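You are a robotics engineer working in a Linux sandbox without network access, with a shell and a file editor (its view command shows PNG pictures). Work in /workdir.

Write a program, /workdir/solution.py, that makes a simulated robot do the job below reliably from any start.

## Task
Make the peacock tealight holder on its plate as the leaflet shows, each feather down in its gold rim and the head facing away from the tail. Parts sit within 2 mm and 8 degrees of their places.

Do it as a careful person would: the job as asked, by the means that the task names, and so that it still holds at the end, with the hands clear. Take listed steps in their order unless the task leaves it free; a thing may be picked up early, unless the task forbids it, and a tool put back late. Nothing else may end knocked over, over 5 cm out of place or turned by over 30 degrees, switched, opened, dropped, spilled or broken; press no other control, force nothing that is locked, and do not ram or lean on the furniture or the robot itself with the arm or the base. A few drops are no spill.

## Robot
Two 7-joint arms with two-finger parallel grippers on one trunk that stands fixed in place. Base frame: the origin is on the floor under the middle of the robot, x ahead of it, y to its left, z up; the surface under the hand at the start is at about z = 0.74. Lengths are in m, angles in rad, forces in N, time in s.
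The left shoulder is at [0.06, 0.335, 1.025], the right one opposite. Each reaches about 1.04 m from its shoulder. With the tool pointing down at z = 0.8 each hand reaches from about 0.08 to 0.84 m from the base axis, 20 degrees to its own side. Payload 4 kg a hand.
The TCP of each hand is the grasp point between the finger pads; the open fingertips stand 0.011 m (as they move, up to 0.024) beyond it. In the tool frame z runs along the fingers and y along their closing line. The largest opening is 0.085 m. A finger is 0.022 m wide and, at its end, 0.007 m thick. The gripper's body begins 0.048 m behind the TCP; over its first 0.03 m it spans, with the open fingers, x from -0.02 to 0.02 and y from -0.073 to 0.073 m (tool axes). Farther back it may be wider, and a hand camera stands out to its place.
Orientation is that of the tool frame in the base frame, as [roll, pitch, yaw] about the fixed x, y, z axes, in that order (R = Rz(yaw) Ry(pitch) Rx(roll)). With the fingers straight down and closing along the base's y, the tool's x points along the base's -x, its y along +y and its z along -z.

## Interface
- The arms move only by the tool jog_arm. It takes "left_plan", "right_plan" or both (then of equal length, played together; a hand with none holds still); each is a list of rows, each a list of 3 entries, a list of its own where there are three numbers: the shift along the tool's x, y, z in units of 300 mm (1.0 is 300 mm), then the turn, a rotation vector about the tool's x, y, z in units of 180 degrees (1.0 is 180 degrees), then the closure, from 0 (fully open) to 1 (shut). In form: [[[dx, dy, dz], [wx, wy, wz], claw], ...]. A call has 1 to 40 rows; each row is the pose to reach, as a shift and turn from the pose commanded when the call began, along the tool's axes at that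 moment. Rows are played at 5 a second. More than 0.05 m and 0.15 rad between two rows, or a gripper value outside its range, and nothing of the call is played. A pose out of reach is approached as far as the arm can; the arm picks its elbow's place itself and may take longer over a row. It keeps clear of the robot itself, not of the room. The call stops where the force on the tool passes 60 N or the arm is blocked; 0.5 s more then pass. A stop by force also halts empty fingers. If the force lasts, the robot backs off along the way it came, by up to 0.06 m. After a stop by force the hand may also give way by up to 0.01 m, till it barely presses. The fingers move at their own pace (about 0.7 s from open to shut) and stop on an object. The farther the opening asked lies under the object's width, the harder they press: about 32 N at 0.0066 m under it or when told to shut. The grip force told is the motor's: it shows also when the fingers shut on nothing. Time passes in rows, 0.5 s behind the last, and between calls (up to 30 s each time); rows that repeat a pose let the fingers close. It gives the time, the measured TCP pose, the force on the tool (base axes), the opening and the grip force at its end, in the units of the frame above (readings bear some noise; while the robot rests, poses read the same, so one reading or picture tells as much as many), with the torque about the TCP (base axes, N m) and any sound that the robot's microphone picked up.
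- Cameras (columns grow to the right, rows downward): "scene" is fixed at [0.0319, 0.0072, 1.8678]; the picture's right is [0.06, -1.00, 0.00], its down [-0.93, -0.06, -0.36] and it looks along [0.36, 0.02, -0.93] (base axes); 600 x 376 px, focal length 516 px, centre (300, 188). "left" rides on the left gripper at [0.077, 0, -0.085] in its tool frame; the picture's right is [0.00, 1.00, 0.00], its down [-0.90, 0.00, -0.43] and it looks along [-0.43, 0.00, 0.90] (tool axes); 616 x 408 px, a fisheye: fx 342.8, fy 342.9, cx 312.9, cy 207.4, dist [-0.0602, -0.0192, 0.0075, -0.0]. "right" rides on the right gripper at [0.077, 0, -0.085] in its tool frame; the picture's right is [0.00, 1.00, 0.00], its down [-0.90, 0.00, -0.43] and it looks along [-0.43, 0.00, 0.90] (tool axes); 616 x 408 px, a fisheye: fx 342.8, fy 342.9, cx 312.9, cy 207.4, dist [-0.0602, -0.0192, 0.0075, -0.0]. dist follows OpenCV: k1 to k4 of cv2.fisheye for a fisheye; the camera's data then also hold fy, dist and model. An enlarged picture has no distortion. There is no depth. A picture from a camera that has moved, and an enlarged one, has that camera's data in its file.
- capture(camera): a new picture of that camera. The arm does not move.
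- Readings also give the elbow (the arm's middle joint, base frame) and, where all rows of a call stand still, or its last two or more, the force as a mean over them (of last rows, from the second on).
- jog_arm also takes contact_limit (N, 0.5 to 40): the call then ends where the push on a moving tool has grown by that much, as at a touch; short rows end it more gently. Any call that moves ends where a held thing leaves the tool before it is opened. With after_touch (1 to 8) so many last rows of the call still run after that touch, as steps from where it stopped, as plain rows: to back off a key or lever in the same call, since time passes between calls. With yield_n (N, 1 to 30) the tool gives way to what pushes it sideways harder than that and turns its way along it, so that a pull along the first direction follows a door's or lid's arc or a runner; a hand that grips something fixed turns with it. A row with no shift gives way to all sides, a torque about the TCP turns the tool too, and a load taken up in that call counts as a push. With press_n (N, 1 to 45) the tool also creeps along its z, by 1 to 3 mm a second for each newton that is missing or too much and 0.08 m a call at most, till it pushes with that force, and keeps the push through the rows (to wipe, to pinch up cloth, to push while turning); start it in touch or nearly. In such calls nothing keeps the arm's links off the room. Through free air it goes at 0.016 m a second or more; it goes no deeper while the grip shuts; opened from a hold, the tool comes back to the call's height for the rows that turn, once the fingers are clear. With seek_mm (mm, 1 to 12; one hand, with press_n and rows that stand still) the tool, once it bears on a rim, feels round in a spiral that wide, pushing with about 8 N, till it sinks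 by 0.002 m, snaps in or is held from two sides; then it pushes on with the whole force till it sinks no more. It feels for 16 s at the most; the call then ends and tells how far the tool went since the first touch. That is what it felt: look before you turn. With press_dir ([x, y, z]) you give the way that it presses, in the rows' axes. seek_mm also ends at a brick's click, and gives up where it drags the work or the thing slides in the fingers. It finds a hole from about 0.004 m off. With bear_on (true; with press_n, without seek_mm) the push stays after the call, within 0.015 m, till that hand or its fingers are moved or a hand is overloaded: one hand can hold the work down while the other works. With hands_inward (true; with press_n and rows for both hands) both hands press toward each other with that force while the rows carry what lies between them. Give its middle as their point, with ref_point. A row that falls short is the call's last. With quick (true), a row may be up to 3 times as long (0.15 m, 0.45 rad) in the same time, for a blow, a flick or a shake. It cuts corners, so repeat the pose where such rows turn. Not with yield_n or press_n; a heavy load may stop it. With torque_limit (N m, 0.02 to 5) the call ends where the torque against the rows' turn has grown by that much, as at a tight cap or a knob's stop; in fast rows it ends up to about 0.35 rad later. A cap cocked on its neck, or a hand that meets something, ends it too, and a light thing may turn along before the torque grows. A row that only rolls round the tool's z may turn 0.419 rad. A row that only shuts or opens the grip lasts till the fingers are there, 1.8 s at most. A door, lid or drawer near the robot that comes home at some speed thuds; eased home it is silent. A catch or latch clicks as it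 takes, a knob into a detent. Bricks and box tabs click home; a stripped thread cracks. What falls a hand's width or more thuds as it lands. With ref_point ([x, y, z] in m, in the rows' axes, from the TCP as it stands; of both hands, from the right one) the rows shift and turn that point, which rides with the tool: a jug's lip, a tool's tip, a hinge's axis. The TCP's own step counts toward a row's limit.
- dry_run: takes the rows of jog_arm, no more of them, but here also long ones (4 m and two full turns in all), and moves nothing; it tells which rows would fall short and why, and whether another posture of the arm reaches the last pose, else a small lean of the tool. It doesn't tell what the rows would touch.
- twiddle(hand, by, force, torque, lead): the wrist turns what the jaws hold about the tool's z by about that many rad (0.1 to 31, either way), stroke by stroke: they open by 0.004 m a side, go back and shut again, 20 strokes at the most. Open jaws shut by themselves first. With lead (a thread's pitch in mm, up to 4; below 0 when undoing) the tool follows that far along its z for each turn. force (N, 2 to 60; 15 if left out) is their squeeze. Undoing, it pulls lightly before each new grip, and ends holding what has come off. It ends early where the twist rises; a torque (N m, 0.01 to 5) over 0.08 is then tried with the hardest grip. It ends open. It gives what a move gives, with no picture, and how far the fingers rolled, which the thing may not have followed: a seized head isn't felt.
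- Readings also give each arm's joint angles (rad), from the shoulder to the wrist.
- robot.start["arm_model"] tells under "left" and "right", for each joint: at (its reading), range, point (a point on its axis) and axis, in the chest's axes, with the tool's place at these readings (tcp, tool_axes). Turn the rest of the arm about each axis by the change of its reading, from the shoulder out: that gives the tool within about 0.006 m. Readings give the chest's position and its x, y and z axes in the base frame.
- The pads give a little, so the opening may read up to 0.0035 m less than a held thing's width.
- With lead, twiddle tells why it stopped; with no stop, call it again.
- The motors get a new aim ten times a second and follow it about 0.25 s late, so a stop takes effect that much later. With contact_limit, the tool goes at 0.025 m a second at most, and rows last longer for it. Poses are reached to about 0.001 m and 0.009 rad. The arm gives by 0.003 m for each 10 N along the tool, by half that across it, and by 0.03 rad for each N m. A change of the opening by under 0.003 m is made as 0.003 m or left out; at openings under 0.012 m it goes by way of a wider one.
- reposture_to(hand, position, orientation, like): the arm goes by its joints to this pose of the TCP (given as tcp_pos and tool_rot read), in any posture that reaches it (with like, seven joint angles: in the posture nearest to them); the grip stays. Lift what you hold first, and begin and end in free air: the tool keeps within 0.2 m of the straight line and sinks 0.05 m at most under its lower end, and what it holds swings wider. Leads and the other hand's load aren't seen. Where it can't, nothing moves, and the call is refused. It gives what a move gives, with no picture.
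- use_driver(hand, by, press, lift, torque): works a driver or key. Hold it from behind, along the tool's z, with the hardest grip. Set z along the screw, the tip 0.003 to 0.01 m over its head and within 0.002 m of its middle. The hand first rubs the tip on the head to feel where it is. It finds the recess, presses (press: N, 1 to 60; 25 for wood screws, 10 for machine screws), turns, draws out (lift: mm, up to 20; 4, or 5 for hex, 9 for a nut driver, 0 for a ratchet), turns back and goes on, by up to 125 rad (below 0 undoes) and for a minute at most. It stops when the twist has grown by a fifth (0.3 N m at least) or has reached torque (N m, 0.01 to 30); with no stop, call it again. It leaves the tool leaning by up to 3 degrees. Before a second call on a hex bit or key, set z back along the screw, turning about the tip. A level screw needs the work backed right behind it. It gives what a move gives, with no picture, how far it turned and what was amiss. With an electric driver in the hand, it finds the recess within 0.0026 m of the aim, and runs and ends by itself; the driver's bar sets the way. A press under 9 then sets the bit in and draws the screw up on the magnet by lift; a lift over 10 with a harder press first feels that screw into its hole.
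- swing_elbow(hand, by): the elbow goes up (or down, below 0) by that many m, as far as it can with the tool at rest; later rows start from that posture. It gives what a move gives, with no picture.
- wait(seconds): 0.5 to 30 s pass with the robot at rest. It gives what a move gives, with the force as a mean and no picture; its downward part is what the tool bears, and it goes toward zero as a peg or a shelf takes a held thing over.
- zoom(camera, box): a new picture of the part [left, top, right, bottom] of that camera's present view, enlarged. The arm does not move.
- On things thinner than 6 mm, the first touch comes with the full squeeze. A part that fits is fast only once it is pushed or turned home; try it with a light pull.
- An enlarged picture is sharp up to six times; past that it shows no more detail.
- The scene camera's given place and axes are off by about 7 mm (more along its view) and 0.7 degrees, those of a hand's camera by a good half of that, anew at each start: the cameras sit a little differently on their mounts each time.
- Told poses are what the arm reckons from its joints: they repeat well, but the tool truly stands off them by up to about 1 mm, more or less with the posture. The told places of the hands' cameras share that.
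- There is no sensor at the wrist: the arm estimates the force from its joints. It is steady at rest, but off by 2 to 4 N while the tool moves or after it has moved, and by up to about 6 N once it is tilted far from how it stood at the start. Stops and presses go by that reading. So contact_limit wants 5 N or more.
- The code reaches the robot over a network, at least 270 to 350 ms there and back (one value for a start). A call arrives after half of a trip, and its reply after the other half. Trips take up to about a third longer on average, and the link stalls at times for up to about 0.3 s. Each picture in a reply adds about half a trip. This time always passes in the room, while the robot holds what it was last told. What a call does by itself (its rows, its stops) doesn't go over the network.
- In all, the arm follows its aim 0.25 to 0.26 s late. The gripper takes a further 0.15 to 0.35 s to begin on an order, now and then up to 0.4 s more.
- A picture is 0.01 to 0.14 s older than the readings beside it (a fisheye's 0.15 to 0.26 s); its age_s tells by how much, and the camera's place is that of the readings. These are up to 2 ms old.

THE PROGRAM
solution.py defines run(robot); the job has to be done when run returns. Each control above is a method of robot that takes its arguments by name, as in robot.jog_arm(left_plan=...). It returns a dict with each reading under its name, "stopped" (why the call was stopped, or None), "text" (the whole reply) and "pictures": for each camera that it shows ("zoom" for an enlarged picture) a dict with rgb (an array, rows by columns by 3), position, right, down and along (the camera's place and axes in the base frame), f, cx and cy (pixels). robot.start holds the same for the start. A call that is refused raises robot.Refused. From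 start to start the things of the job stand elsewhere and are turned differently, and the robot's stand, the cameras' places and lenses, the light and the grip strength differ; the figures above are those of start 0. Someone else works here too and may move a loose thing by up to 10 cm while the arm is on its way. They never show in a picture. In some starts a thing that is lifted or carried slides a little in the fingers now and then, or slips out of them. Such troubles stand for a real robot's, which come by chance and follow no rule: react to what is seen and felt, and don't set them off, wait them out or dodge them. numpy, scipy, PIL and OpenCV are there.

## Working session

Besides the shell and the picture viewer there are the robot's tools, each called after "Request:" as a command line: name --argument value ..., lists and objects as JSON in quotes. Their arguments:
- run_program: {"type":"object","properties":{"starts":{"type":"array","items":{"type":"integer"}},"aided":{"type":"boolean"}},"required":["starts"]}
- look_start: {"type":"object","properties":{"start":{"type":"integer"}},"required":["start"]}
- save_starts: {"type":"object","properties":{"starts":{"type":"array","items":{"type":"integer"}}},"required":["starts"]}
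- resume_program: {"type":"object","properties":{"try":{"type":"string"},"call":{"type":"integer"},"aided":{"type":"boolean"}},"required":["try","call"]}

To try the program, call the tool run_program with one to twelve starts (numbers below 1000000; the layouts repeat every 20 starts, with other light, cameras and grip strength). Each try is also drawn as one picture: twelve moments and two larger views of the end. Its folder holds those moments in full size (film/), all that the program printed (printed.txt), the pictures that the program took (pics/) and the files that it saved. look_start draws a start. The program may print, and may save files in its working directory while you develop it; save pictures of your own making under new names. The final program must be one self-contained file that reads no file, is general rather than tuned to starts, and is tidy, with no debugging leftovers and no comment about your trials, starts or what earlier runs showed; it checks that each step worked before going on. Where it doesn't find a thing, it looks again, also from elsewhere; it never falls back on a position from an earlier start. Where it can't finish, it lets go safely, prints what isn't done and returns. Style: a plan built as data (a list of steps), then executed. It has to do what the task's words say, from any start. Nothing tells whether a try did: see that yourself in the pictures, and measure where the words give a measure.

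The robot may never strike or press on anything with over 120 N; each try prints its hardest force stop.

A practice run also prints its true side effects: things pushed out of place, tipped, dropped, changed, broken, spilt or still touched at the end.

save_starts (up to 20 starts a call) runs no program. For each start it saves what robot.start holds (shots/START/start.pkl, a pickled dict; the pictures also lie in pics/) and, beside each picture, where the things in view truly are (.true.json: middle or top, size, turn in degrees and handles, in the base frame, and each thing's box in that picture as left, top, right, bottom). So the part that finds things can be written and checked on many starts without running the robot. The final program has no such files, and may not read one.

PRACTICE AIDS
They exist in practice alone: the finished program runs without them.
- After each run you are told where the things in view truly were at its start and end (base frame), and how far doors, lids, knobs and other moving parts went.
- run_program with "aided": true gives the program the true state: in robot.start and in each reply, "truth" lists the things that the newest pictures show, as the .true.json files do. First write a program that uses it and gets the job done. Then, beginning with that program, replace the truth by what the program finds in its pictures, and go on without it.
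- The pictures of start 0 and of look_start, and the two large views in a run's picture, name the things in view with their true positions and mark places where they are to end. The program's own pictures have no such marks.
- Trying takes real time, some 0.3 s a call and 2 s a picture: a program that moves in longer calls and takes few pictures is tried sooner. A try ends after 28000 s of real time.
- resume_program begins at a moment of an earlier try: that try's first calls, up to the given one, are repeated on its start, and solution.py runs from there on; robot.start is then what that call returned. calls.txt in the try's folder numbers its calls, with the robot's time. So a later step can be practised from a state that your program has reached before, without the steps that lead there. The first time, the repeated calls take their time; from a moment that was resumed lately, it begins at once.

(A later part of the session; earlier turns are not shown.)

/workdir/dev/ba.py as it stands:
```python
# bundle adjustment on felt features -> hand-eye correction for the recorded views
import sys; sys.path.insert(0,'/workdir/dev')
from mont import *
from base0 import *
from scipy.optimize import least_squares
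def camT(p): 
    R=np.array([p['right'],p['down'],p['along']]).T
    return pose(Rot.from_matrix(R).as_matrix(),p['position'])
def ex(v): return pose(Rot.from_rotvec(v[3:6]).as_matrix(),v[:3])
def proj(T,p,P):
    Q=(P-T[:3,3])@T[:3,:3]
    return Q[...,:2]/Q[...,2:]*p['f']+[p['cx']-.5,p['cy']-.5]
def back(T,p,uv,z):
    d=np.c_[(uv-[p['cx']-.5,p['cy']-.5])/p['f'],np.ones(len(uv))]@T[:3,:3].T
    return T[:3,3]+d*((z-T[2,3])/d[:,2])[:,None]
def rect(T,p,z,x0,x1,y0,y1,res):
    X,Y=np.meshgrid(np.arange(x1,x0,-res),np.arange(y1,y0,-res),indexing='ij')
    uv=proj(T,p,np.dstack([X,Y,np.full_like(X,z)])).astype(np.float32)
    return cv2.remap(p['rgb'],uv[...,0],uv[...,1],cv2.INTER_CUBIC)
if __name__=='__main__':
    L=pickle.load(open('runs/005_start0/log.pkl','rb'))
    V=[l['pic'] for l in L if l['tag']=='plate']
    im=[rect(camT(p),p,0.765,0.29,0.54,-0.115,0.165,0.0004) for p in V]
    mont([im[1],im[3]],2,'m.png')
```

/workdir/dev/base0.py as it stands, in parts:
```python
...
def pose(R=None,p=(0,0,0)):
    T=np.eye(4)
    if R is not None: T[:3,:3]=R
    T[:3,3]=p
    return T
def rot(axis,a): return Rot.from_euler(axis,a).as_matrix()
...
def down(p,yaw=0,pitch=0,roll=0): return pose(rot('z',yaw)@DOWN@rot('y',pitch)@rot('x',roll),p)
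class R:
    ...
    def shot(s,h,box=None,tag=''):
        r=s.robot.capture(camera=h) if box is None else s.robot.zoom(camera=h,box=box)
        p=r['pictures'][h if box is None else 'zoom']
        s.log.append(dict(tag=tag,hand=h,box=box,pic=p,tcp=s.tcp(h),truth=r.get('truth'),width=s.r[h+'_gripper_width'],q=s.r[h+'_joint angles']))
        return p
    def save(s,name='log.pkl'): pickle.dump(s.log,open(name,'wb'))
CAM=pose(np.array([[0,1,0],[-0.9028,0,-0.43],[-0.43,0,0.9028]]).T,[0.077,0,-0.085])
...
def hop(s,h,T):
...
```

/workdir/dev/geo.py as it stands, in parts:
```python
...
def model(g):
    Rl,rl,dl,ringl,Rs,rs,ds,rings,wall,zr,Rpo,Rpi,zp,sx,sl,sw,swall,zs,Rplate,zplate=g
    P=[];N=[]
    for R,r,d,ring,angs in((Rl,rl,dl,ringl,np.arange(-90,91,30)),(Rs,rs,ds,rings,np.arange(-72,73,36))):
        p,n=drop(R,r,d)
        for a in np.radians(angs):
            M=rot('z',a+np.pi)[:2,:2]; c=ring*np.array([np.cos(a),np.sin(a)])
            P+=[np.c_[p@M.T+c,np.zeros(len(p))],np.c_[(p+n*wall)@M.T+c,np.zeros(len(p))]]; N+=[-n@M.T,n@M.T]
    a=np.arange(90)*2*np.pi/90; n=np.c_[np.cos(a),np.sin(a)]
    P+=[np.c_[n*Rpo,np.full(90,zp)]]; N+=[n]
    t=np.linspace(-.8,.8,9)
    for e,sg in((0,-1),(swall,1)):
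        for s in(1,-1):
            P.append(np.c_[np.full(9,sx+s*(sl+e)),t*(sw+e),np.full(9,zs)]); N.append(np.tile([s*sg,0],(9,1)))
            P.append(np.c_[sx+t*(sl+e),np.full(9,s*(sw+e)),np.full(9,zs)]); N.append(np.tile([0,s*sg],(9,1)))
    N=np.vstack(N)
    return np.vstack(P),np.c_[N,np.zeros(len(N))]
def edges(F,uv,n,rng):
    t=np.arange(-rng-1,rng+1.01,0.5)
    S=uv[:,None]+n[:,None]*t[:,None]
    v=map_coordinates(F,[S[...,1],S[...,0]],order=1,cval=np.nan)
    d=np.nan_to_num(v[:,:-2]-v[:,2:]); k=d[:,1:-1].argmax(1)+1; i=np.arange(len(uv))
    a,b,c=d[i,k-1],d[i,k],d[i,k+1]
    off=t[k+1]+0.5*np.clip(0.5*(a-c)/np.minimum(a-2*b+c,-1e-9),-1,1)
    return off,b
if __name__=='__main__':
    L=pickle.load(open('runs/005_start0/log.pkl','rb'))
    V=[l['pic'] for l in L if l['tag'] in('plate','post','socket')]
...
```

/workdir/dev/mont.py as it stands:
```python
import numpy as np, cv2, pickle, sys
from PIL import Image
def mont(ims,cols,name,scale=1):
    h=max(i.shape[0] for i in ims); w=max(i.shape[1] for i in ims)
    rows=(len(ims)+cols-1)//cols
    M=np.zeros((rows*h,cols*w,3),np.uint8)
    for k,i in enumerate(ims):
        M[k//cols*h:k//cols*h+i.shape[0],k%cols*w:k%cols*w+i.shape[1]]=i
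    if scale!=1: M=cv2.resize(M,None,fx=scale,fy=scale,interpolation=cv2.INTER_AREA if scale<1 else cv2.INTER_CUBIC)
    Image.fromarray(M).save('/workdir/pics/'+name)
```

Request:
run_program --starts '[21,42,63,36]' --aided true

```text
start 21: the program ran to its end; ended at 92 s after 36 calls; force stops 0; side effects: none; picture: runs/007_start21/film.png
truly, at the start (base frame, m): peacock plate middle [0.413, -0.175, 0.772], turned -90.0 degrees; purple silk bangle middle [0.242, -0.163, 0.754], turned 149.0 degrees; gold silk bangle middle [0.254, -0.282, 0.756], turned -10.0 degrees; purple silk bangle middle [0.451, -0.538, 0.752], turned 149.0 degrees; candle cup middle [0.339, -0.377, 0.761], turned -124.0 degrees; tealight middle [0.58, -0.436, 0.748], turned -164.0 degrees; peacock head middle [0.392, -0.45, 0.791], turned -142.0 degrees; large teal feather middle [0.532, 0.006, 0.757], turned 38.0 degrees; large blue feather middle [0.559, 0.069, 0.749], turned -110.0 degrees; large teal feather middle [0.488, 0.096, 0.757], turned -75.0 degrees; large blue feather middle [0.406, -0.006, 0.757], turned 142.0 degrees; large teal feather middle [0.423, 0.221, 0.746], turned -50.0 degrees; large blue feather middle [0.278, 0.222, 0.746], turned 111.0 degrees; large teal feather middle [0.266, -0.01, 0.757], turned 82.0 degrees; small green feather middle [0.339, 0.011, 0.757], turned 131.0 degrees; small green feather middle [0.34, 0.076, 0.757], turned 11.0 degrees
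truly, at the end (base frame, m): peacock plate middle [0.396, -0.227, 0.772], turned -88.0 degrees; purple silk bangle middle [0.242, -0.163, 0.754], turned 149.0 degrees; gold silk bangle middle [0.254, -0.282, 0.756], turned -10.0 degrees; purple silk bangle middle [0.451, -0.538, 0.752], turned 149.0 degrees; candle cup middle [0.339, -0.377, 0.761], turned -124.0 degrees; tealight middle [0.58, -0.436, 0.748], turned -164.0 degrees; peacock head middle [0.392, -0.45, 0.791], turned -142.0 degrees; large teal feather middle [0.532, 0.006, 0.757], turned 38.0 degrees; large blue feather middle [0.559, 0.069, 0.749], turned -110.0 degrees; large teal feather middle [0.488, 0.096, 0.757], turned -75.0 degrees; large blue feather middle [0.406, -0.006, 0.757], turned 142.0 degrees; large teal feather middle [0.423, 0.221, 0.746], turned -50.0 degrees; large blue feather middle [0.278, 0.222, 0.746], turned 111.0 degrees; large teal feather middle [0.266, -0.01, 0.757], turned 82.0 degrees; small green feather middle [0.339, 0.011, 0.757], turned 131.0 degrees; small green feather middle [0.34, 0.076, 0.757], turned 11.0 degrees
0.    0.01 -0.   -0.02] [ 0.22  0.63  0.    1.53 -0.2   1.34  2.71] 4.4
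hop [ 0.413 -0.181  0.836] err [ 0.   0.6 -0.3] [ 0.006 -0.    -0.   ] None dq [-0.    0.   -0.   -0.01  0.    0.01  0.  ] [ 0.4   0.48  0.    2.02 -0.    0.64  1.18] 6.0
hop [ 0.413 -0.095  0.886] err [ 0.3  0.2 -0.1] [ 0.001 -0.    -0.002] None dq [-0.  0.  0. -0.  0.  0.  0.] [0.79 0.64 0.   1.58 0.3  1.22 0.64] 3.3
hop [ 0.453 -0.175  0.936] err [ 0.1 -0.   0.2] [-0.     0.    -0.002] None dq [ 0.02 -0.    0.02  0.   -0.01  0.    0.01] [ 0.37  0.38  0.    1.76 -0.    1.   -0.37] 4.5
hop [ 0.414 -0.181  0.863] err [-0.1 -0.2 -0.1] [ 0.    -0.005  0.002] None dq [ 0.02 -0.    0.03  0.   -0.03 -0.    0.03] [ 0.39  0.43  0.    1.99 -0.    0.73 -1.75] 5.4
hop [ 0.413 -0.334  1.063] err [-0.2  0.  -0.3] [-0.002 -0.002 -0.002] None dq [-0.05  0.   -0.06 -0.    0.01 -0.   -0.01] [-0.01  0.11  0.    1.69  0.    1.34  1.59] 11.2
hop [ 0.35 -0.55  1.05] err [-0.2 -0.3  0.1] [-0.002 -0.002 -0.   ] None dq [ 0.01 -0.    0.01  0.   -0.   -0.    0.  ] [-0.65  0.14  0.    1.69  0.    1.31  2.22] 3.9
hop [ 0.323 -0.175  1.045] err [ 0.3 -0.1  0.1] [-0.001  0.003 -0.004] None dq [-0.02  0.   -0.04 -0.    0.02  0.   -0.02] [ 1.09  0.65  0.    0.94 -0.    1.55  2.05] 5.1
hop [ 0.356 -0.064  0.999] err [-0.5 -0.1 -0.5] [ 0.002 -0.003 -0.001] None dq [ 0.02 -0.    0.03  0.   -0.01 -0.    0.01] [ 0.92  0.47  0.    1.39 -0.    1.28  1.62] 2.9
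no ik [ 1.23129769  1.31445597 -0.6        -0.3         0.65111296  2.07724169
  1.47182474] 0.056917505986878184
hop [ 0.442 -0.166  0.908] err [-0.2 -0.1  0. ] [-0.     0.    -0.001] None dq [-0.01  0.   -0.05 -0.    0.04 -0.01 -0.02] [ 0.75  1.05  0.    0.64 -0.34  1.65  2.11] 3.5
hop [ 0.413 -0.169  0.836] err [ 0.1  0.1 -0.6] [-0.004  0.002  0.001] None dq [-0.01 -0.   -0.02 -0.    0.01  0.   -0.  ] [ 0.95  0.9   0.    1.13 -0.    1.11  0.62] 5.9
no ik [ 1.18421146  1.50139915 -0.6        -0.3         0.85437429  2.23120101
  0.63322517] 0.08896304819648243
hop [ 0.453 -0.175  0.936] err [-0.2 -0.2 -0.3] [-0.004 -0.     0.003] None dq [ 0.   -0.    0.01  0.01 -0.01 -0.01  0.01] [ 0.91  0.9   0.    0.81 -0.    1.43 -0.91] 6.0
hop [ 0.414 -0.169  0.863] err [-0.1  0.4 -0.2] [ 0.002 -0.004  0.004] None dq [ 0.   -0.    0.01 -0.   -0.01  0.    0.01] [ 0.95  0.87  0.    1.1  -0.    1.17 -2.31] 5.6
hop [ 0.413 -0.016  1.063] err [-0.3  0.2  0.2] [ 0.002  0.004 -0.005] None dq [-0.04 -0.   -0.06  0.    0.02 -0.01 -0.02] [ 0.77  0.45  0.    1.23 -0.    1.47  0.8 ] 10.4

start 42: the program ran to its end; ended at 96 s after 38 calls; force stops 0; side effects: none; picture: runs/007_start42/film.png
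truly, at the start (base frame, m): peacock plate middle [0.513, -0.025, 0.772], turned -90.0 degrees; purple silk bangle middle [0.354, -0.208, 0.756], turned 90.0 degrees; gold silk bangle middle [0.354, -0.325, 0.756], turned 33.0 degrees; purple silk bangle middle [0.495, -0.315, 0.756], turned -90.0 degrees; candle cup middle [0.507, -0.235, 0.761], turned 178.0 degrees; tealight middle [0.57, -0.241, 0.759], turned -122.0 degrees; peacock head middle [0.553, -0.388, 0.78], turned 57.0 degrees; large teal feather middle [0.594, 0.154, 0.757], turned -17.0 degrees; large blue feather middle [0.616, 0.224, 0.757], turned -74.0 degrees; large teal feather middle [0.507, 0.275, 0.757], turned -103.0 degrees; large blue feather middle [0.673, 0.278, 0.746], turned 62.0 degrees; large teal feather middle [0.426, 0.273, 0.757], turned -118.0 degrees; large blue feather middle [0.401, 0.369, 0.746], turned -141.0 degrees; large teal feather middle [0.453, 0.203, 0.757], turned 91.0 degrees; small green feather middle [0.336, 0.017, 0.746], turned -102.0 degrees; small green feather middle [0.354, -0.044, 0.757], turned -116.0 degrees
truly, at the end (base frame, m): peacock plate middle [0.513, -0.025, 0.772], turned -90.0 degrees; purple silk bangle middle [0.354, -0.208, 0.756], turned 90.0 degrees; gold silk bangle middle [0.354, -0.325, 0.756], turned 33.0 degrees; purple silk bangle middle [0.495, -0.315, 0.756], turned -90.0 degrees; candle cup middle [0.507, -0.235, 0.761], turned 178.0 degrees; tealight middle [0.57, -0.241, 0.759], turned -122.0 degrees; peacock head middle [0.553, -0.388, 0.78], turned 57.0 degrees; large teal feather middle [0.594, 0.154, 0.757], turned -17.0 degrees; large blue feather middle [0.616, 0.224, 0.757], turned -74.0 degrees; large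 teal feather middle [0.507, 0.275, 0.757], turned -103.0 degrees; large blue feather middle [0.673, 0.278, 0.746], turned 62.0 degrees; large teal feather middle [0.426, 0.273, 0.757], turned -118.0 degrees; large blue feather middle [0.401, 0.369, 0.746], turned -141.0 degrees; large teal feather middle [0.453, 0.203, 0.757], turned 91.0 degrees; small green feather middle [0.336, 0.017, 0.746], turned -102.0 degrees; small green feather middle [0.354, -0.044, 0.757], turned -116.0 degrees
5 -0.01 -0.03] [ 0.41  0.96  0.    0.84 -0.26  1.65  2.45] 3.9
hop [ 0.513 -0.031  0.836] err [-0.1  0.2 -0.7] [ 0.004  0.002 -0.006] None dq [-0.02 -0.   -0.02 -0.    0.02  0.   -0.01] [ 0.58  0.76  0.    1.44 -0.    0.94  0.99] 5.8
hop [0.513 0.055 0.886] err [ 0.8 -0.1 -0.2] [-0.005 -0.001 -0.003] None dq [ 0.01  0.    0.01  0.   -0.01 -0.    0.  ] [0.84 1.07 0.   0.67 0.27 1.7  0.73] 3.7
hop [ 0.553 -0.025  0.936] err [-0.3  0.3  0. ] [ 0.002 -0.001  0.002] None dq [ 0.   -0.    0.01  0.   -0.01 -0.    0.  ] [ 0.55  0.73  0.    1.15 -0.    1.27 -0.55] 5.4
hop [ 0.514 -0.031  0.863] err [-0.6 -0.3  0.1] [-0.002  0.003 -0.002] None dq [ 0.02  0.    0.03 -0.01 -0.02  0.01  0.02] [ 0.58  0.72  0.    1.41 -0.    1.01 -1.94] 5.5
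hop [ 0.513 -0.184  1.063] err [ 0.1 -0.5 -0.3] [-0.002  0.001  0.006] None dq [-0.02 -0.   -0.04  0.    0.01 -0.   -0.02] [ 0.31  0.4   0.    1.3  -0.    1.44  1.26] 10.8
hop [ 0.35 -0.55  1.05] err [-0.4  0.1 -0.1] [-0.     0.002  0.003] None dq [ 0.04  0.    0.04  0.   -0.01  0.    0.01] [-0.65  0.14  0.    1.69 -0.    1.31  2.22] 5.0
hop [ 0.423 -0.025  1.045] err [ 0.5 -0.7  0.1] [-0.006  0.    -0.004] None dq [-0.    0.   -0.01 -0.    0.01  0.01 -0.01] [0.77 0.49 0.   1.22 0.   1.43 2.37] 4.3
hop [0.456 0.086 0.999] err [-0.2 -0.  -0.2] [0.    0.    0.001] None dq [ 0.01 -0.    0.02  0.   -0.01  0.    0.01] [0.55 0.41 0.   1.49 0.   1.24 1.99] 2.8
hop [ 0.456 -0.184  0.999] err [ 0.6 -0.5  0.4] [-0.002 -0.     0.003] None dq [-0.    0.   -0.02 -0.01  0.02  0.   -0.  ] [0.91 0.93 0.   0.55 0.   1.67 1.63] 4.1
hop [ 0.542 -0.016  0.908] err [-0.4  0.4  0. ] [-0.     0.002 -0.001] None dq [-0.01  0.   -0.04 -0.    0.03 -0.   -0.01] [ 0.48  1.04  0.    0.68 -0.28  1.71  2.37] 3.8
hop [ 0.513 -0.019  0.836] err [-0.3  0.4 -0.1] [-0.002 -0.002 -0.005] None dq [-0. -0.  0. -0. -0.  0. -0.] [0.65 0.82 0.   1.32 0.   1.01 0.92] 5.7
no ik [ 0.84649383  1.31834306 -0.6         0.170133    0.83706384  1.99875484
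  0.69764217] 4.213038303048999e-06
hop [ 0.553 -0.025  0.936] err [ 0.3 -0.5  0.2] [ 0.001 -0.    -0.004] None dq [ 0.   -0.    0.01  0.   -0.01  0.    0.  ] [ 0.62  0.8   0.    1.01  0.    1.34 -0.62] 6.1
hop [ 0.514 -0.019  0.863] err [-0.2  0.2 -0.1] [ 0.002 -0.002  0.003] None dq [ 0.01  0.    0.02 -0.   -0.02  0.    0.02] [ 0.65  0.78  0.    1.29  0.    1.07 -2.01] 5.6
hop [0.513 0.134 1.063] err [0.1 0.3 0.1] [ 0.002 -0.002 -0.001] None dq [-0.03  0.   -0.05  0.    0.02 -0.   -0.02] [0.41 0.44 0.   1.23 0.   1.47 1.17] 10.8

start 63: the program ran to its end; ended at 92 s after 36 calls; force stops 0; side effects: none; picture: runs/007_start63/film.png
truly, at the start (base frame, m): peacock plate middle [0.513, -0.075, 0.772], turned -90.0 degrees; purple silk bangle middle [0.382, -0.299, 0.756], turned 28.0 degrees; gold silk bangle middle [0.374, -0.408, 0.756], turned 33.0 degrees; purple silk bangle middle [0.495, -0.365, 0.756], turned -90.0 degrees; candle cup middle [0.48, -0.282, 0.761], turned -123.0 degrees; tealight middle [0.652, -0.355, 0.755], turned -32.0 degrees; peacock head middle [0.546, -0.459, 0.78], turned 104.0 degrees; large teal feather middle [0.617, 0.123, 0.757], turned 0.0 degrees; large blue feather middle [0.553, 0.166, 0.757], turned -79.0 degrees; large teal feather middle [0.376, 0.3, 0.746], turned -51.0 degrees; large blue feather middle [0.376, -0.1, 0.757], turned 87.0 degrees; large teal feather middle [0.586, 0.311, 0.746], turned -13.0 degrees; large blue feather middle [0.505, 0.319, 0.746], turned 134.0 degrees; large teal feather middle [0.352, 0.146, 0.757], turned 48.0 degrees; small green feather middle [0.322, 0.019, 0.746], turned -102.0 degrees; small green feather middle [0.415, 0.169, 0.757], turned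 -107.0 degrees
truly, at the end (base frame, m): peacock plate middle [0.513, -0.075, 0.772], turned -90.0 degrees; purple silk bangle middle [0.382, -0.299, 0.756], turned 28.0 degrees; gold silk bangle middle [0.374, -0.408, 0.756], turned 33.0 degrees; purple silk bangle middle [0.495, -0.365, 0.756], turned -90.0 degrees; candle cup middle [0.48, -0.282, 0.761], turned -123.0 degrees; tealight middle [0.652, -0.355, 0.755], turned -32.0 degrees; peacock head middle [0.546, -0.459, 0.78], turned 104.0 degrees; large teal feather middle [0.617, 0.123, 0.757], turned 0.0 degrees; large blue feather middle [0.553, 0.166, 0.757], turned -79.0 degrees; large teal feather middle [0.376, 0.3, 0.746], turned -51.0 degrees; large blue feather middle [0.376, -0.1, 0.757], turned 87.0 degrees; large teal feather middle [0.586, 0.311, 0.746], turned -13.0 degrees; large blue feather middle [0.505, 0.319, 0.746], turned 134.0 degrees; large teal feather middle [0.352, 0.146, 0.757], turned 48.0 degrees; small green feather middle [0.322, 0.019, 0.746], turned -102.0 degrees; small green feather middle [0.415, 0.169, 0.757], turned -107.0 degrees
2  0.001 -0.003] None dq [ 0.01 -0.    0.02  0.   -0.02  0.    0.01] [ 0.34  0.91  0.    0.95 -0.23  1.61  2.54] 3.9
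hop [ 0.513 -0.081  0.836] err [ 0.7 -0.   0.2] [-0.002  0.002 -0.   ] None dq [ 0.    0.    0.01  0.   -0.01 -0.    0.  ] [0.5  0.71 0.   1.55 0.   0.88 1.07] 6.0
hop [0.513 0.005 0.886] err [-0.3  0.2  0. ] [-0.003  0.002  0.001] None dq [ 0.   -0.    0.02  0.01 -0.01 -0.01  0.01] [0.79 0.95 0.   0.93 0.28 1.55 0.74] 3.6
hop [ 0.553 -0.075  0.936] err [ 0.3  0.2 -0.5] [-0.001 -0.002  0.002] None dq [-0.  0.  0. -0. -0.  0.  0.] [ 0.48  0.67  0.    1.26  0.    1.21 -0.47] 5.1
hop [ 0.514 -0.081  0.863] err [-0.2  0.7 -0. ] [-0.002  0.002  0.004] None dq [ 0.03 -0.    0.04  0.   -0.03  0.    0.02] [ 0.5   0.67  0.    1.52  0.    0.95 -1.86] 5.5
hop [ 0.513 -0.234  1.063] err [-0.2 -0.2 -0.6] [-0.004 -0.002  0.003] None dq [-0.01 -0.   -0.02  0.    0.01 -0.   -0.01] [0.21 0.37 0.   1.34 0.   1.43 1.36] 11.0
hop [ 0.35 -0.55  1.05] err [-0.3 -0.5 -0.4] [-0.004 -0.     0.005] None dq [ 0.07 -0.    0.08  0.01 -0.01 -0.    0.01] [-0.65  0.14  0.    1.69  0.    1.31  2.22] 4.6
hop [ 0.423 -0.075  1.045] err [ 0.4 -0.4 -0. ] [ 0.    -0.003  0.002] None dq [-0.03  0.   -0.06  0.    0.03 -0.   -0.02] [ 0.84  0.58  0.    1.06 -0.    1.5   2.3 ] 4.4
hop [0.456 0.036 0.999] err [-0.8 -0.3 -0.4] [0.002 0.002 0.001] None dq [-0.  0. -0. -0.  0.  0.  0.] [ 0.64  0.47  0.    1.39 -0.    1.28  1.91] 3.0
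no ik [ 1.00220916  1.24835069 -0.6        -0.16334227  0.63080054  2.03360921
  1.62825339] 0.019754571576669346
hop [ 0.542 -0.066  0.908] err [0.2 0.1 0.5] [0.001 0.    0.001] None dq [ 0.   -0.    0.02  0.01 -0.02 -0.01  0.01] [ 0.54  1.14  0.    0.45 -0.3   1.81  2.27] 4.1
hop [ 0.513 -0.069  0.836] err [ 0.3 -0.3 -0.5] [-0.002 -0.002  0.004] None dq [ 0.01  0.    0.02 -0.01 -0.02  0.01  0.01] [ 0.72  0.88  0.    1.17 -0.    1.09  0.85] 5.6
no ik [ 1.00268185  1.4912431  -0.6        -0.29114803  0.93259198  2.18184409
  0.85363003] 0.050507446361069894
hop [ 0.553 -0.075  0.936] err [-0.1  0.1 -0.3] [-0.004  0.002  0.002] None dq [ 0.01 -0.    0.02  0.01 -0.01 -0.01  0.01] [ 0.69  0.89  0.    0.83 -0.    1.43 -0.68] 6.1
hop [ 0.514 -0.069  0.863] err [-0.1  0.5 -0. ] [ 0.001 -0.    -0.002] None dq [ 0.01 -0.    0.04 -0.   -0.03  0.    0.02] [ 0.72  0.86  0.    1.14 -0.    1.15 -2.08] 5.7
hop [0.513 0.084 1.063] err [ 0.5 -0.3 -0.1] [ 0.002  0.003 -0.003] None dq [-0.02 -0.   -0.04  0.    0.02 -0.   -0.02] [ 0.5   0.5   0.    1.14 -0.    1.5   1.08] 10.7

start 36: the program ran to its end; ended at 61 s after 28 calls; force stops 0; side effects: none; picture: runs/007_start36/film.png
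truly, at the start (base frame, m): peacock plate middle [0.579, -0.177, 0.772], turned 94.0 degrees; purple silk bangle middle [0.396, -0.375, 0.756], turned 129.0 degrees; gold silk bangle middle [0.456, -0.494, 0.756], turned 49.0 degrees; purple silk bangle middle [0.577, -0.567, 0.745], turned 29.0 degrees; candle cup middle [0.545, -0.37, 0.761], turned -90.0 degrees; tealight middle [0.656, -0.407, 0.759], turned 25.0 degrees; peacock head middle [0.593, -0.471, 0.791], turned 107.0 degrees; large teal feather middle [0.644, 0.004, 0.757], turned -17.0 degrees; large blue feather middle [0.787, 0.058, 0.746], turned 56.0 degrees; large teal feather middle [0.592, 0.227, 0.746], turned 9.0 degrees; large blue feather middle [0.417, -0.089, 0.757], turned 7.0 degrees; large teal feather middle [0.639, 0.199, 0.746], turned 155.0 degrees; large blue feather middle [0.536, 0.127, 0.757], turned -153.0 degrees; large teal feather middle [0.462, 0.059, 0.757], turned -92.0 degrees; small green feather middle [0.415, -0.048, 0.757], turned -169.0 degrees; small green feather middle [0.419, -0.17, 0.757], turned 126.0 degrees
truly, at the end (base frame, m): peacock plate middle [0.579, -0.177, 0.772], turned 94.0 degrees; purple silk bangle middle [0.396, -0.375, 0.756], turned 129.0 degrees; gold silk bangle middle [0.456, -0.494, 0.756], turned 49.0 degrees; purple silk bangle middle [0.577, -0.567, 0.745], turned 29.0 degrees; candle cup middle [0.545, -0.37, 0.761], turned -90.0 degrees; tealight middle [0.656, -0.407, 0.759], turned 25.0 degrees; peacock head middle [0.593, -0.471, 0.791], turned 107.0 degrees; large teal feather middle [0.644, 0.004, 0.757], turned -17.0 degrees; large blue feather middle [0.787, 0.058, 0.746], turned 56.0 degrees; large teal feather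 middle [0.592, 0.227, 0.746], turned 9.0 degrees; large blue feather middle [0.417, -0.089, 0.757], turned 7.0 degrees; large teal feather middle [0.639, 0.199, 0.746], turned 155.0 degrees; large blue feather middle [0.536, 0.127, 0.757], turned -153.0 degrees; large teal feather middle [0.462, 0.059, 0.757], turned -92.0 degrees; small green feather middle [0.415, -0.048, 0.757], turned -169.0 degrees; small green feather middle [0.419, -0.17, 0.757], turned 126.0 degrees
999] err [ 0.6 -0.1  0.4] [ 0.002 -0.    -0.001] None dq [-0.03  0.   -0.06 -0.    0.03  0.   -0.02] [0.59 0.63 0.   1.12 0.   1.39 1.95] 3.0
hop [ 0.608 -0.186  0.908] err [ 0.2 -0.1  0.5] [-0.001  0.001  0.005] None dq [-0.02  0.   -0.07 -0.    0.05 -0.   -0.03] [ 0.16  1.03  0.    0.69 -0.18  1.77  2.68] 3.6
hop [ 0.579 -0.183  0.836] err [-0.1 -0.1 -0.2] [ 0.001  0.002 -0.001] None dq [-0. -0. -0.  0. -0. -0.  0.] [0.27 0.75 0.   1.46 0.   0.93 1.3 ] 5.4
hop [ 0.579 -0.097  0.886] err [-0.1 -0.1  0. ] [-0.001 -0.001  0.002] None dq [ 0.  0.  0. -0. -0. -0. -0.] [0.6  0.91 0.   1.01 0.33 1.45 0.9 ] 2.9
hop [ 0.619 -0.177  0.936] err [-0.1  0.8 -0.2] [-0.002 -0.002 -0.   ] None dq [ 0.01  0.    0.02 -0.   -0.01  0.    0.01] [ 0.26  0.73  0.    1.15  0.    1.27 -0.26] 4.8
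hop [ 0.58  -0.183  0.863] err [-0.5 -0.4 -0. ] [-0.001 -0.003  0.002] None dq [ 0.02  0.    0.04 -0.   -0.04  0.    0.02] [ 0.27  0.72  0.    1.43  0.    1.   -1.63] 5.3
hop [ 0.579 -0.336  1.063] err [-0.4  0.  -0.4] [-0.002 -0.002  0.005] None dq [-0.02  0.   -0.04 -0.    0.02 -0.   -0.02] [-0.01  0.51  0.    1.12  0.    1.51  1.59] 10.6
hop [ 0.35 -0.55  1.05] err [-0.3 -0.8  0.1] [-0.004 -0.     0.005] None dq [ 0.06 -0.    0.08  0.01 -0.01 -0.    0.01] [-0.65  0.14  0.    1.69  0.    1.31  2.22] 3.8
no ik [ 0.9246165   1.19191105 -0.6        -0.20246708  0.65334037  2.11767557
  2.34074661] 0.01208522540055278
hop [ 0.522 -0.066  0.999] err [ 0.4 -0.5  0.7] [-0.002 -0.     0.001] None dq [-0.02  0.   -0.06 -0.    0.04  0.   -0.02] [ 0.71  0.78  0.    0.85 -0.    1.52  1.84] 4.1
no ik [ 1.04473102  1.35091349 -0.6        -0.3         0.61510496  2.05123577
  1.61306873] 0.14644700637686042
no ik [ 0.68542382  1.48126698 -0.6        -0.3         0.2755684   2.15447593
  2.14153169] 0.09425502312672202
hop [ 0.579 -0.171  0.836] err [0.7 0.  0.2] [ 0.    -0.003  0.002] None dq [ 0.    0.01  0.02 -0.02 -0.02  0.01  0.  ] [ 0.77  1.32  0.    0.21 -0.    1.62  0.81] 4.5
no ik [ 1.01722558  1.51810248 -0.6        -0.3         0.86118778  2.19240233
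  0.75857086] 0.19520199834187746
no ik [ 0.81489528  1.40252013 -0.6        -0.3         0.63568338  1.98666911
 -0.65434718] 0.058179619624433236
no ik [ 7.68446177e-01  1.37979863e+00 -6.00000000e-01 -1.99068287e-03
  6.00114834e-01  1.76295311e+00 -2.12558278e+00] 0.0018501309044111618
hop [ 0.579 -0.018  1.063] err [-0.4  0.1 -0.6] [ 0.    -0.002  0.002] None dq [ 0. -0.  0. -0.  0.  0.  0.] [ 0.59  0.86  0.    0.47 -0.    1.81  0.98] 2.9
```

```bash
cd /workdir; ls runs; grep -h -E 'refused|no ik|stopped' runs/*start{21,42,63,36}/printed.txt | cut -c1-250
```

```text
002_start1
003_start0
004_start0
005_start0
006_start0
007_start21
007_start36
007_start42
007_start63
no ik [ 1.23129769  1.31445597 -0.6        -0.3         0.65111296  2.07724169
no ik [ 1.18421146  1.50139915 -0.6        -0.3         0.85437429  2.23120101
no ik [ 0.84649383  1.31834306 -0.6         0.170133    0.83706384  1.99875484
no ik [ 1.00220916  1.24835069 -0.6        -0.16334227  0.63080054  2.03360921
no ik [ 1.00268185  1.4912431  -0.6        -0.29114803  0.93259198  2.18184409
no ik [ 0.9246165   1.19191105 -0.6        -0.20246708  0.65334037  2.11767557
no ik [ 1.04473102  1.35091349 -0.6        -0.3         0.61510496  2.05123577
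no ik [ 0.68542382  1.48126698 -0.6        -0.3         0.2755684   2.15447593
no ik [ 1.01722558  1.51810248 -0.6        -0.3         0.86118778  2.19240233
no ik [ 0.81489528  1.40252013 -0.6        -0.3         0.63568338  1.98666911
no ik [ 7.68446177e-01  1.37979863e+00 -6.00000000e-01 -1.99068287e-03
```

```bash
cd /workdir; sed -i 's/np.arange(-72,73,36)/np.arange(-75,76,37.5)/; s/^g0=.*/g0=np.array([13.5,4,21,104.5,9.5,4,13,66.3,1.5,0,25,24,27,-62.3,7.5,5.5,3.7,8.2,125,-3.])*1e-3/' dev/geo.py
cat > dev/geo3.py <<'E'
from geo import *
import json
S=[('runs/005_start0','right',(0.3945,0.025,0)),('runs/007_start42','right',(0.4955,-0.025,0)),('runs/007_start42','left',(0.4955,-0.025,0)),('runs/007_start63','right',(0.4955,-0.075,0)),('runs/007_start63','left',(0.4955,-0.075,0)),('runs/007_start36','right',(0.5965,-0.176,np.radians(184)))]
out={}
for run,h,w in S:
    L=[l for l in pickle.load(open(run+'/log.pkl','rb')) if l['tag']=='plate' and l['hand']==h]
    V=[l['pic'] for l in L]; nv=len(V)
    F=[gaussian_filter(p['rgb'][...,1].astype(float)-0.6*p['rgb'][...,2],0.7) for p in V]
    Ts=[camT(p) for p in V]
    x=np.r_[w[0],w[1],0.766,0,0,0,np.zeros(6),g0,np.zeros(6*nv)]
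    def un(x): return ex(x[:6])@pose(rot('z',w[2])),ex(x[6:12]),x[12:12+len(g0)],x[12+len(g0):].reshape(-1,6)
    for it,(rng,free) in enumerate([(14,0),(12,0),(10,0),(7,0),(4,0),(4,1),(3,1),(2,1),(2,1)]):
        W,X,g,dv=un(x); P,N=model(g); Pw=P@W[:3,:3].T+W[:3,3]; Nw=N@W[:3,:3].T
        obs=[]
        for j,p in enumerate(V):
            T=Ts[j]@X@ex(dv[j])
            view=Pw-T[:3,3]; view/=np.linalg.norm(view,axis=1)[:,None]
            ok=(view*Nw).sum(1)>0.02
            uv=proj(T,p,Pw); tn=proj(T,p,Pw+1e-4*np.cross([0,0,1],Nw))-uv; n=np.c_[tn[:,1],-tn[:,0]]; n/=np.linalg.norm(n,axis=1)[:,None]
            n*=np.sign(((proj(T,p,Pw+1e-4*Nw)-uv)*n).sum(1))[:,None]
            off,s=edges(F[j],uv,n,rng)
            ok&=(s>8)&(uv>5).all(1)&(uv<610).all(1)
            obs.append((ok,(uv+n*off[:,None])[ok],n[ok]))
        def res(x):
            W,X,g,dv=un(x); P,N=model(g); Pw=P@W[:3,:3].T+W[:3,3]
            r=[((proj(Ts[j]@X@ex(dv[j]),p,Pw[o[0]])-o[1])*o[2]).sum(1) for j,(p,o) in enumerate(zip(V,obs))]
            return np.concatenate(r+[(dv/[5e-4,5e-4,5e-4,2e-3,2e-3,2e-3]).ravel()*(0.3 if free else 3),(g-g0)*(20 if free else 1e5)])
        r=least_squares(res,x,loss='soft_l1',f_scale=0.5 if free else 1.5,x_scale='jac',max_nfev=10); x=r.x
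    W,X,g,dv=un(x)
    np.set_printoptions(suppress=True,linewidth=200)
    print(run,h,round(np.median(np.abs(r.fun)),3),np.round(x[:12]*1000,1),'dv',np.round(dv.std(0)*1000,2))
    print('   ',np.round(g*1000,2))
    out[run,h]=(W,X,g,dv)
print(names)
pickle.dump(out,open('dev/cal.pkl','wb'))
E
time python3 dev/geo3.py
```

```text
runs/005_start0 right 0.236 [395.2  24.4 766.   -0.5   0.3   0.2  -2.3  -3.2   2.3   4.5   3.1  -5.5] dv [0.16 0.3  0.27 1.42 0.55 1.18]
    [ 13.4    3.97  20.81 103.82   9.39   3.9   12.93  65.98   1.53  -0.    24.9   24.    26.84 -61.74   7.49   5.47   3.69   8.14 125.    -3.  ]
runs/007_start42 right 0.233 [494.7 -25.5 766.3  -0.7  -0.2  -0.4   1.1  -1.9   0.8  -1.    0.9  -1.1] dv [0.14 0.19 0.15 1.04 0.69 0.73]
    [ 13.48   4.05  20.82 103.99   9.47   4.    12.9   66.09   1.42   0.    24.94  24.    26.82 -61.84   7.51   5.48   3.72   8.12 125.    -3.  ]
runs/007_start42 left 0.249 [494.7 -24.9 765.8  -1.2   0.2   2.1  -0.5   4.1   8.4  -6.   -2.6   5.6] dv [0.11 0.2  0.18 1.17 0.71 0.73]
    [ 13.53   4.11  20.82 104.05   9.51   3.97  13.    66.13   1.36   0.    24.91  24.    26.83 -61.83   7.55   5.51   3.68   8.08 125.    -3.  ]
runs/007_start63 right 0.235 [495.5 -76.  766.   -0.7   1.4  -1.8  -2.6   1.1  10.9  -2.5  -1.5   4.8] dv [0.17 0.19 0.16 1.1  0.33 0.71]
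    [ 13.52   4.1   20.84 103.84   9.53   4.07  12.87  65.97   1.31  -0.    24.84  24.    26.8  -61.73   7.62   5.58   3.53   8.19 125.    -3.  ]
runs/007_start63 left 0.247 [493.7 -74.8 763.1   0.9   1.1   0.4  -3.3  -4.2   2.7   3.8  -0.4  -0.1] dv [0.2  0.11 0.22 1.14 0.9  0.95]
    [ 13.39   3.99  20.75 103.77   9.39   3.91  12.88  65.95   1.55  -0.    24.96  24.    26.68 -61.68   7.49   5.46   3.71   8.11 125.    -3.  ]
runs/007_start36 right 0.245 [ 596.6 -174.7  766.1    1.     0.1   -1.    -3.7   -1.1    5.2    2.9    5.4    6.1] dv [0.24 0.38 0.4  1.03 1.12 0.59]
    [ 13.31   3.95  20.71 103.71   9.34   3.87  12.8   65.86   1.67  -0.    24.96  24.    26.64 -61.57   7.47   5.48   3.73   8.13 125.    -3.  ]
['Rl', 'rl', 'dl', 'ringl', 'Rs', 'rs', 'ds', 'rings', 'wall', 'zr', 'Rpo', 'Rpi', 'zp', 'sx', 'sl', 'sw', 'swall', 'zs', 'Rplate', 'zplate']
real	0m40.652s
user	1m11.680s
sys	0m0.303s
```

```bash
cd /workdir; cat > dev/fing.py <<'E'
from geo import *
cal=pickle.load(open('dev/cal.pkl','rb'))
ims=[]
for (run,h),(W,X,g,dv) in cal.items():
    l=[l for l in pickle.load(open(run+'/log.pkl','rb')) if l['tag']=='fingers' and l['hand']==h][-1]
    p=l['pic']; T=np.linalg.inv(l['tcp'])@camT(p)@X
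    im=cv2.resize(p['rgb'],None,fx=2,fy=2,interpolation=cv2.INTER_CUBIC)
    im=(255*(im/255.)**0.7).astype(np.uint8)
    for s in(1,-1):
        for y in(0.04265,0.04965):
            Q=np.array([[0.011,s*y,-0.0265],[0.011,s*y,0.011],[-0.011,s*y,0.011],[-0.011,s*y,-0.0265]])
            uv=proj(T,p,Q)*2+0.5
            cv2.polylines(im,[np.round(uv*16).astype(np.int32)],True,(0,255,0),1,cv2.LINE_AA,4)
    ims.append(np.hstack([im[400:900,60:420],im[400:900,820:1180]]))
    print(run,h,np.round(T[:3,3]*1000,1))
mont(ims[:4],2,'m.png')
E
python3 dev/fing.py
```

```text
runs/005_start0 right [ 78.   -3.1 -81.5]
runs/007_start42 right [ 77.6   0.5 -83. ]
runs/007_start42 left [ 68.8  -0.5 -78.2]
runs/007_start63 right [ 70.6  -1.7 -75.1]
runs/007_start63 left [ 79.3  -2.4 -79.7]
runs/007_start36 right [ 76.5  -3.  -79.5]
```

View /workdir/pics/m.png

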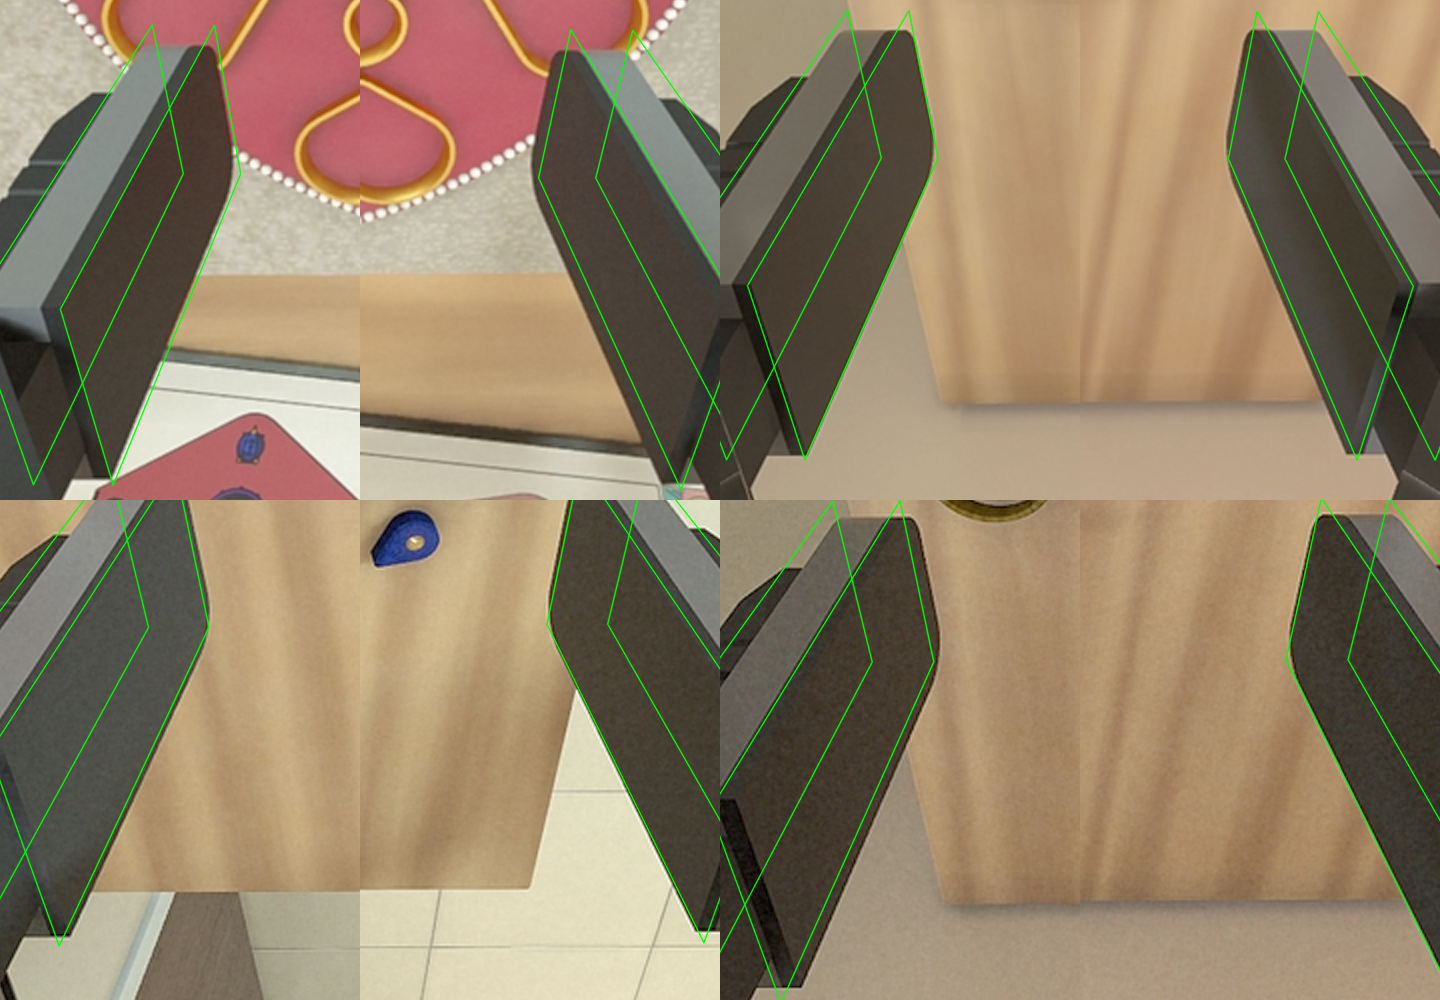

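```bash
cd /workdir; cat > dev/chk.py <<'E'
from ba import *
np.set_printoptions(suppress=True,linewidth=200)
for run in ('runs/005_start0','runs/007_start42','runs/007_start63'):
  for h in('right','left'):
    L=[l for l in pickle.load(open(run+'/log.pkl','rb')) if l['hand']==h]
    if not L: continue
    D=[np.linalg.inv(CAM)@np.linalg.inv(l['tcp'])@camT(l['pic']) for l in L]
    v=np.array([np.r_[d[:3,3],Rot.from_matrix(d[:3,:3]).as_rotvec()] for d in D])*1000
    print(run,h,np.round(v.mean(0),2),np.round(v.std(0),2))
    if run.endswith('42') and h=='right': print(np.round(v,2))
E
python3 dev/chk.py
```

```text
runs/005_start0 right [ 0.11  0.5   0.34 -0.7   0.17 -1.08] [0.74 0.66 0.41 1.18 1.09 1.35]
runs/007_start42 right [-0.44  0.18  0.4  -0.5   0.08  0.18] [0.63 0.48 0.44 1.19 0.76 0.57]
[[-1.13 -0.09 -0.04  0.49 -0.02 -0.11]
 [-0.82 -0.14 -0.01 -1.91  0.68 -0.78]
 [-1.08  0.46  0.75  0.59  0.23  0.67]
 [-0.93 -0.6  -0.03 -2.7  -0.19 -0.15]
 [-0.56  0.82  0.67 -0.89  0.38  0.92]
 [-0.07  0.82  1.23 -1.03 -1.91  1.2 ]
 [ 0.66  0.16  0.1   0.37  0.54  0.22]
 [ 0.71 -0.51 -0.1   1.49 -0.34  0.17]
 [-0.63  0.49  0.65 -0.64  0.84 -0.13]
 [-0.53  0.44  0.74 -0.73  0.6  -0.25]]
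runs/007_start42 left [ 0.14  0.05  0.93 -0.   -0.28 -0.16] [0.46 0.41 0.2  0.98 0.67 0.99]
runs/007_start63 right [ 0.39  0.49  0.46 -0.15 -0.79 -1.23] [0.73 0.64 0.39 0.77 1.02 0.71]
runs/007_start63 left [ 0.27 -0.55  1.03 -0.44  0.55 -1.49] [0.52 0.65 0.26 0.78 1.58 2.19]
```

```bash
cd /workdir; cat dev/base0.py > solution.py; cat >> solution.py <<'E'
def run(robot):
    s=R(robot); h='right'
    hop(s,h,down([0.42,0.025,0.84],-0.5))
    cmd=np.zeros(3)
    for d in [(0,0,0)]+[(0.3,0,0)]*4+[(-0.3,0,0)]*5+[(0,0.3,0)]*4+[(0,-0.3,0)]*5+[(0,0,10),(0,0,0),(0,0,2),(0,0,2),(0,0,-4),(0,0,4),(0,0,-20),(0,0,20)]:
        cmd+=d
        s.r=robot.jog_arm(right_plan=[[list(np.array(d)/300),[0,0,0],0]])
        s.shot(h,[150,0,470,212],'step'); s.log[-1]['cmd']=cmd.copy()
    r=robot.zoom(camera=h,box=[150,0,470,212]); s.log[-1]['keys']=list(r.keys())
    r=robot.capture(camera=h); s.log[-1]['keys2']=list(r.keys())
    r=robot.dry_run(right_plan=[[[0,0,0],[0,0.3,0],0],[[-2,0,0],[0,0,0],0]]); s.log[-1]['dry']=r
    s.save()
E
```

```text
(no output)
```

Request:
run_program --starts '[0]'

```text
start 0: the program ran to its end; ended at 46 s after 58 calls; force stops 0; side effects: none; picture: runs/008_start0/film.png
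truly, at the start (base frame, m): peacock plate middle [0.412, 0.025, 0.772], turned -90.0 degrees; purple silk bangle middle [0.254, -0.163, 0.756], turned 89.0 degrees; gold silk bangle middle [0.373, -0.188, 0.756], turned -2.0 degrees; purple silk bangle middle [0.497, -0.361, 0.745], turned -144.0 degrees; candle cup middle [0.235, -0.047, 0.757], turned -100.0 degrees; tealight middle [0.533, -0.16, 0.759], turned -172.0 degrees; peacock head middle [0.405, -0.365, 0.78], turned 1.0 degrees; large teal feather middle [0.459, 0.187, 0.757], turned -48.0 degrees; large blue feather middle [0.538, 0.264, 0.757], turned 10.0 degrees; large teal feather middle [0.28, 0.414, 0.746], turned -98.0 degrees; large blue feather middle [0.232, 0.014, 0.749], turned 94.0 degrees; large teal feather middle [0.336, 0.409, 0.746], turned 32.0 degrees; large blue feather middle [0.305, 0.329, 0.757], turned 123.0 degrees; large teal feather middle [0.347, 0.224, 0.757], turned 65.0 degrees; small green feather middle [0.255, 0.125, 0.757], turned -32.0 degrees; small green feather middle [0.223, 0.344, 0.746], turned -113.0 degrees
truly, at the end (base frame, m): peacock plate middle [0.412, 0.025, 0.772], turned -90.0 degrees; purple silk bangle middle [0.254, -0.163, 0.756], turned 89.0 degrees; gold silk bangle middle [0.373, -0.188, 0.756], turned -2.0 degrees; candle cup middle [0.235, -0.047, 0.757], turned -100.0 degrees; tealight middle [0.533, -0.16, 0.759], turned -172.0 degrees; peacock head middle [0.405, -0.365, 0.78], turned 1.0 degrees; large teal feather middle [0.459, 0.187, 0.757], turned -48.0 degrees; large blue feather middle [0.538, 0.264, 0.757], turned 10.0 degrees; large teal feather middle [0.28, 0.414, 0.746], turned -98.0 degrees; large blue feather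 middle [0.232, 0.014, 0.749], turned 94.0 degrees; large teal feather middle [0.336, 0.409, 0.746], turned 32.0 degrees; large blue feather middle [0.305, 0.329, 0.757], turned 123.0 degrees; large teal feather middle [0.347, 0.224, 0.757], turned 65.0 degrees; small green feather middle [0.255, 0.125, 0.757], turned -32.0 degrees; small green feather middle [0.223, 0.344, 0.746], turned -113.0 degrees; small green feather middle [0.356, 0.267, 0.757], turned -11.0 degrees
hop [0.42  0.025 0.84 ] err [0.6 0.5 0.8] [ 0.006  0.002 -0.002] None dq [ 0.02  0.    0.03 -0.01 -0.02  0.01  0.02] [ 0.78  0.68  0.    1.59 -0.    0.87  1.87] 2.4
```

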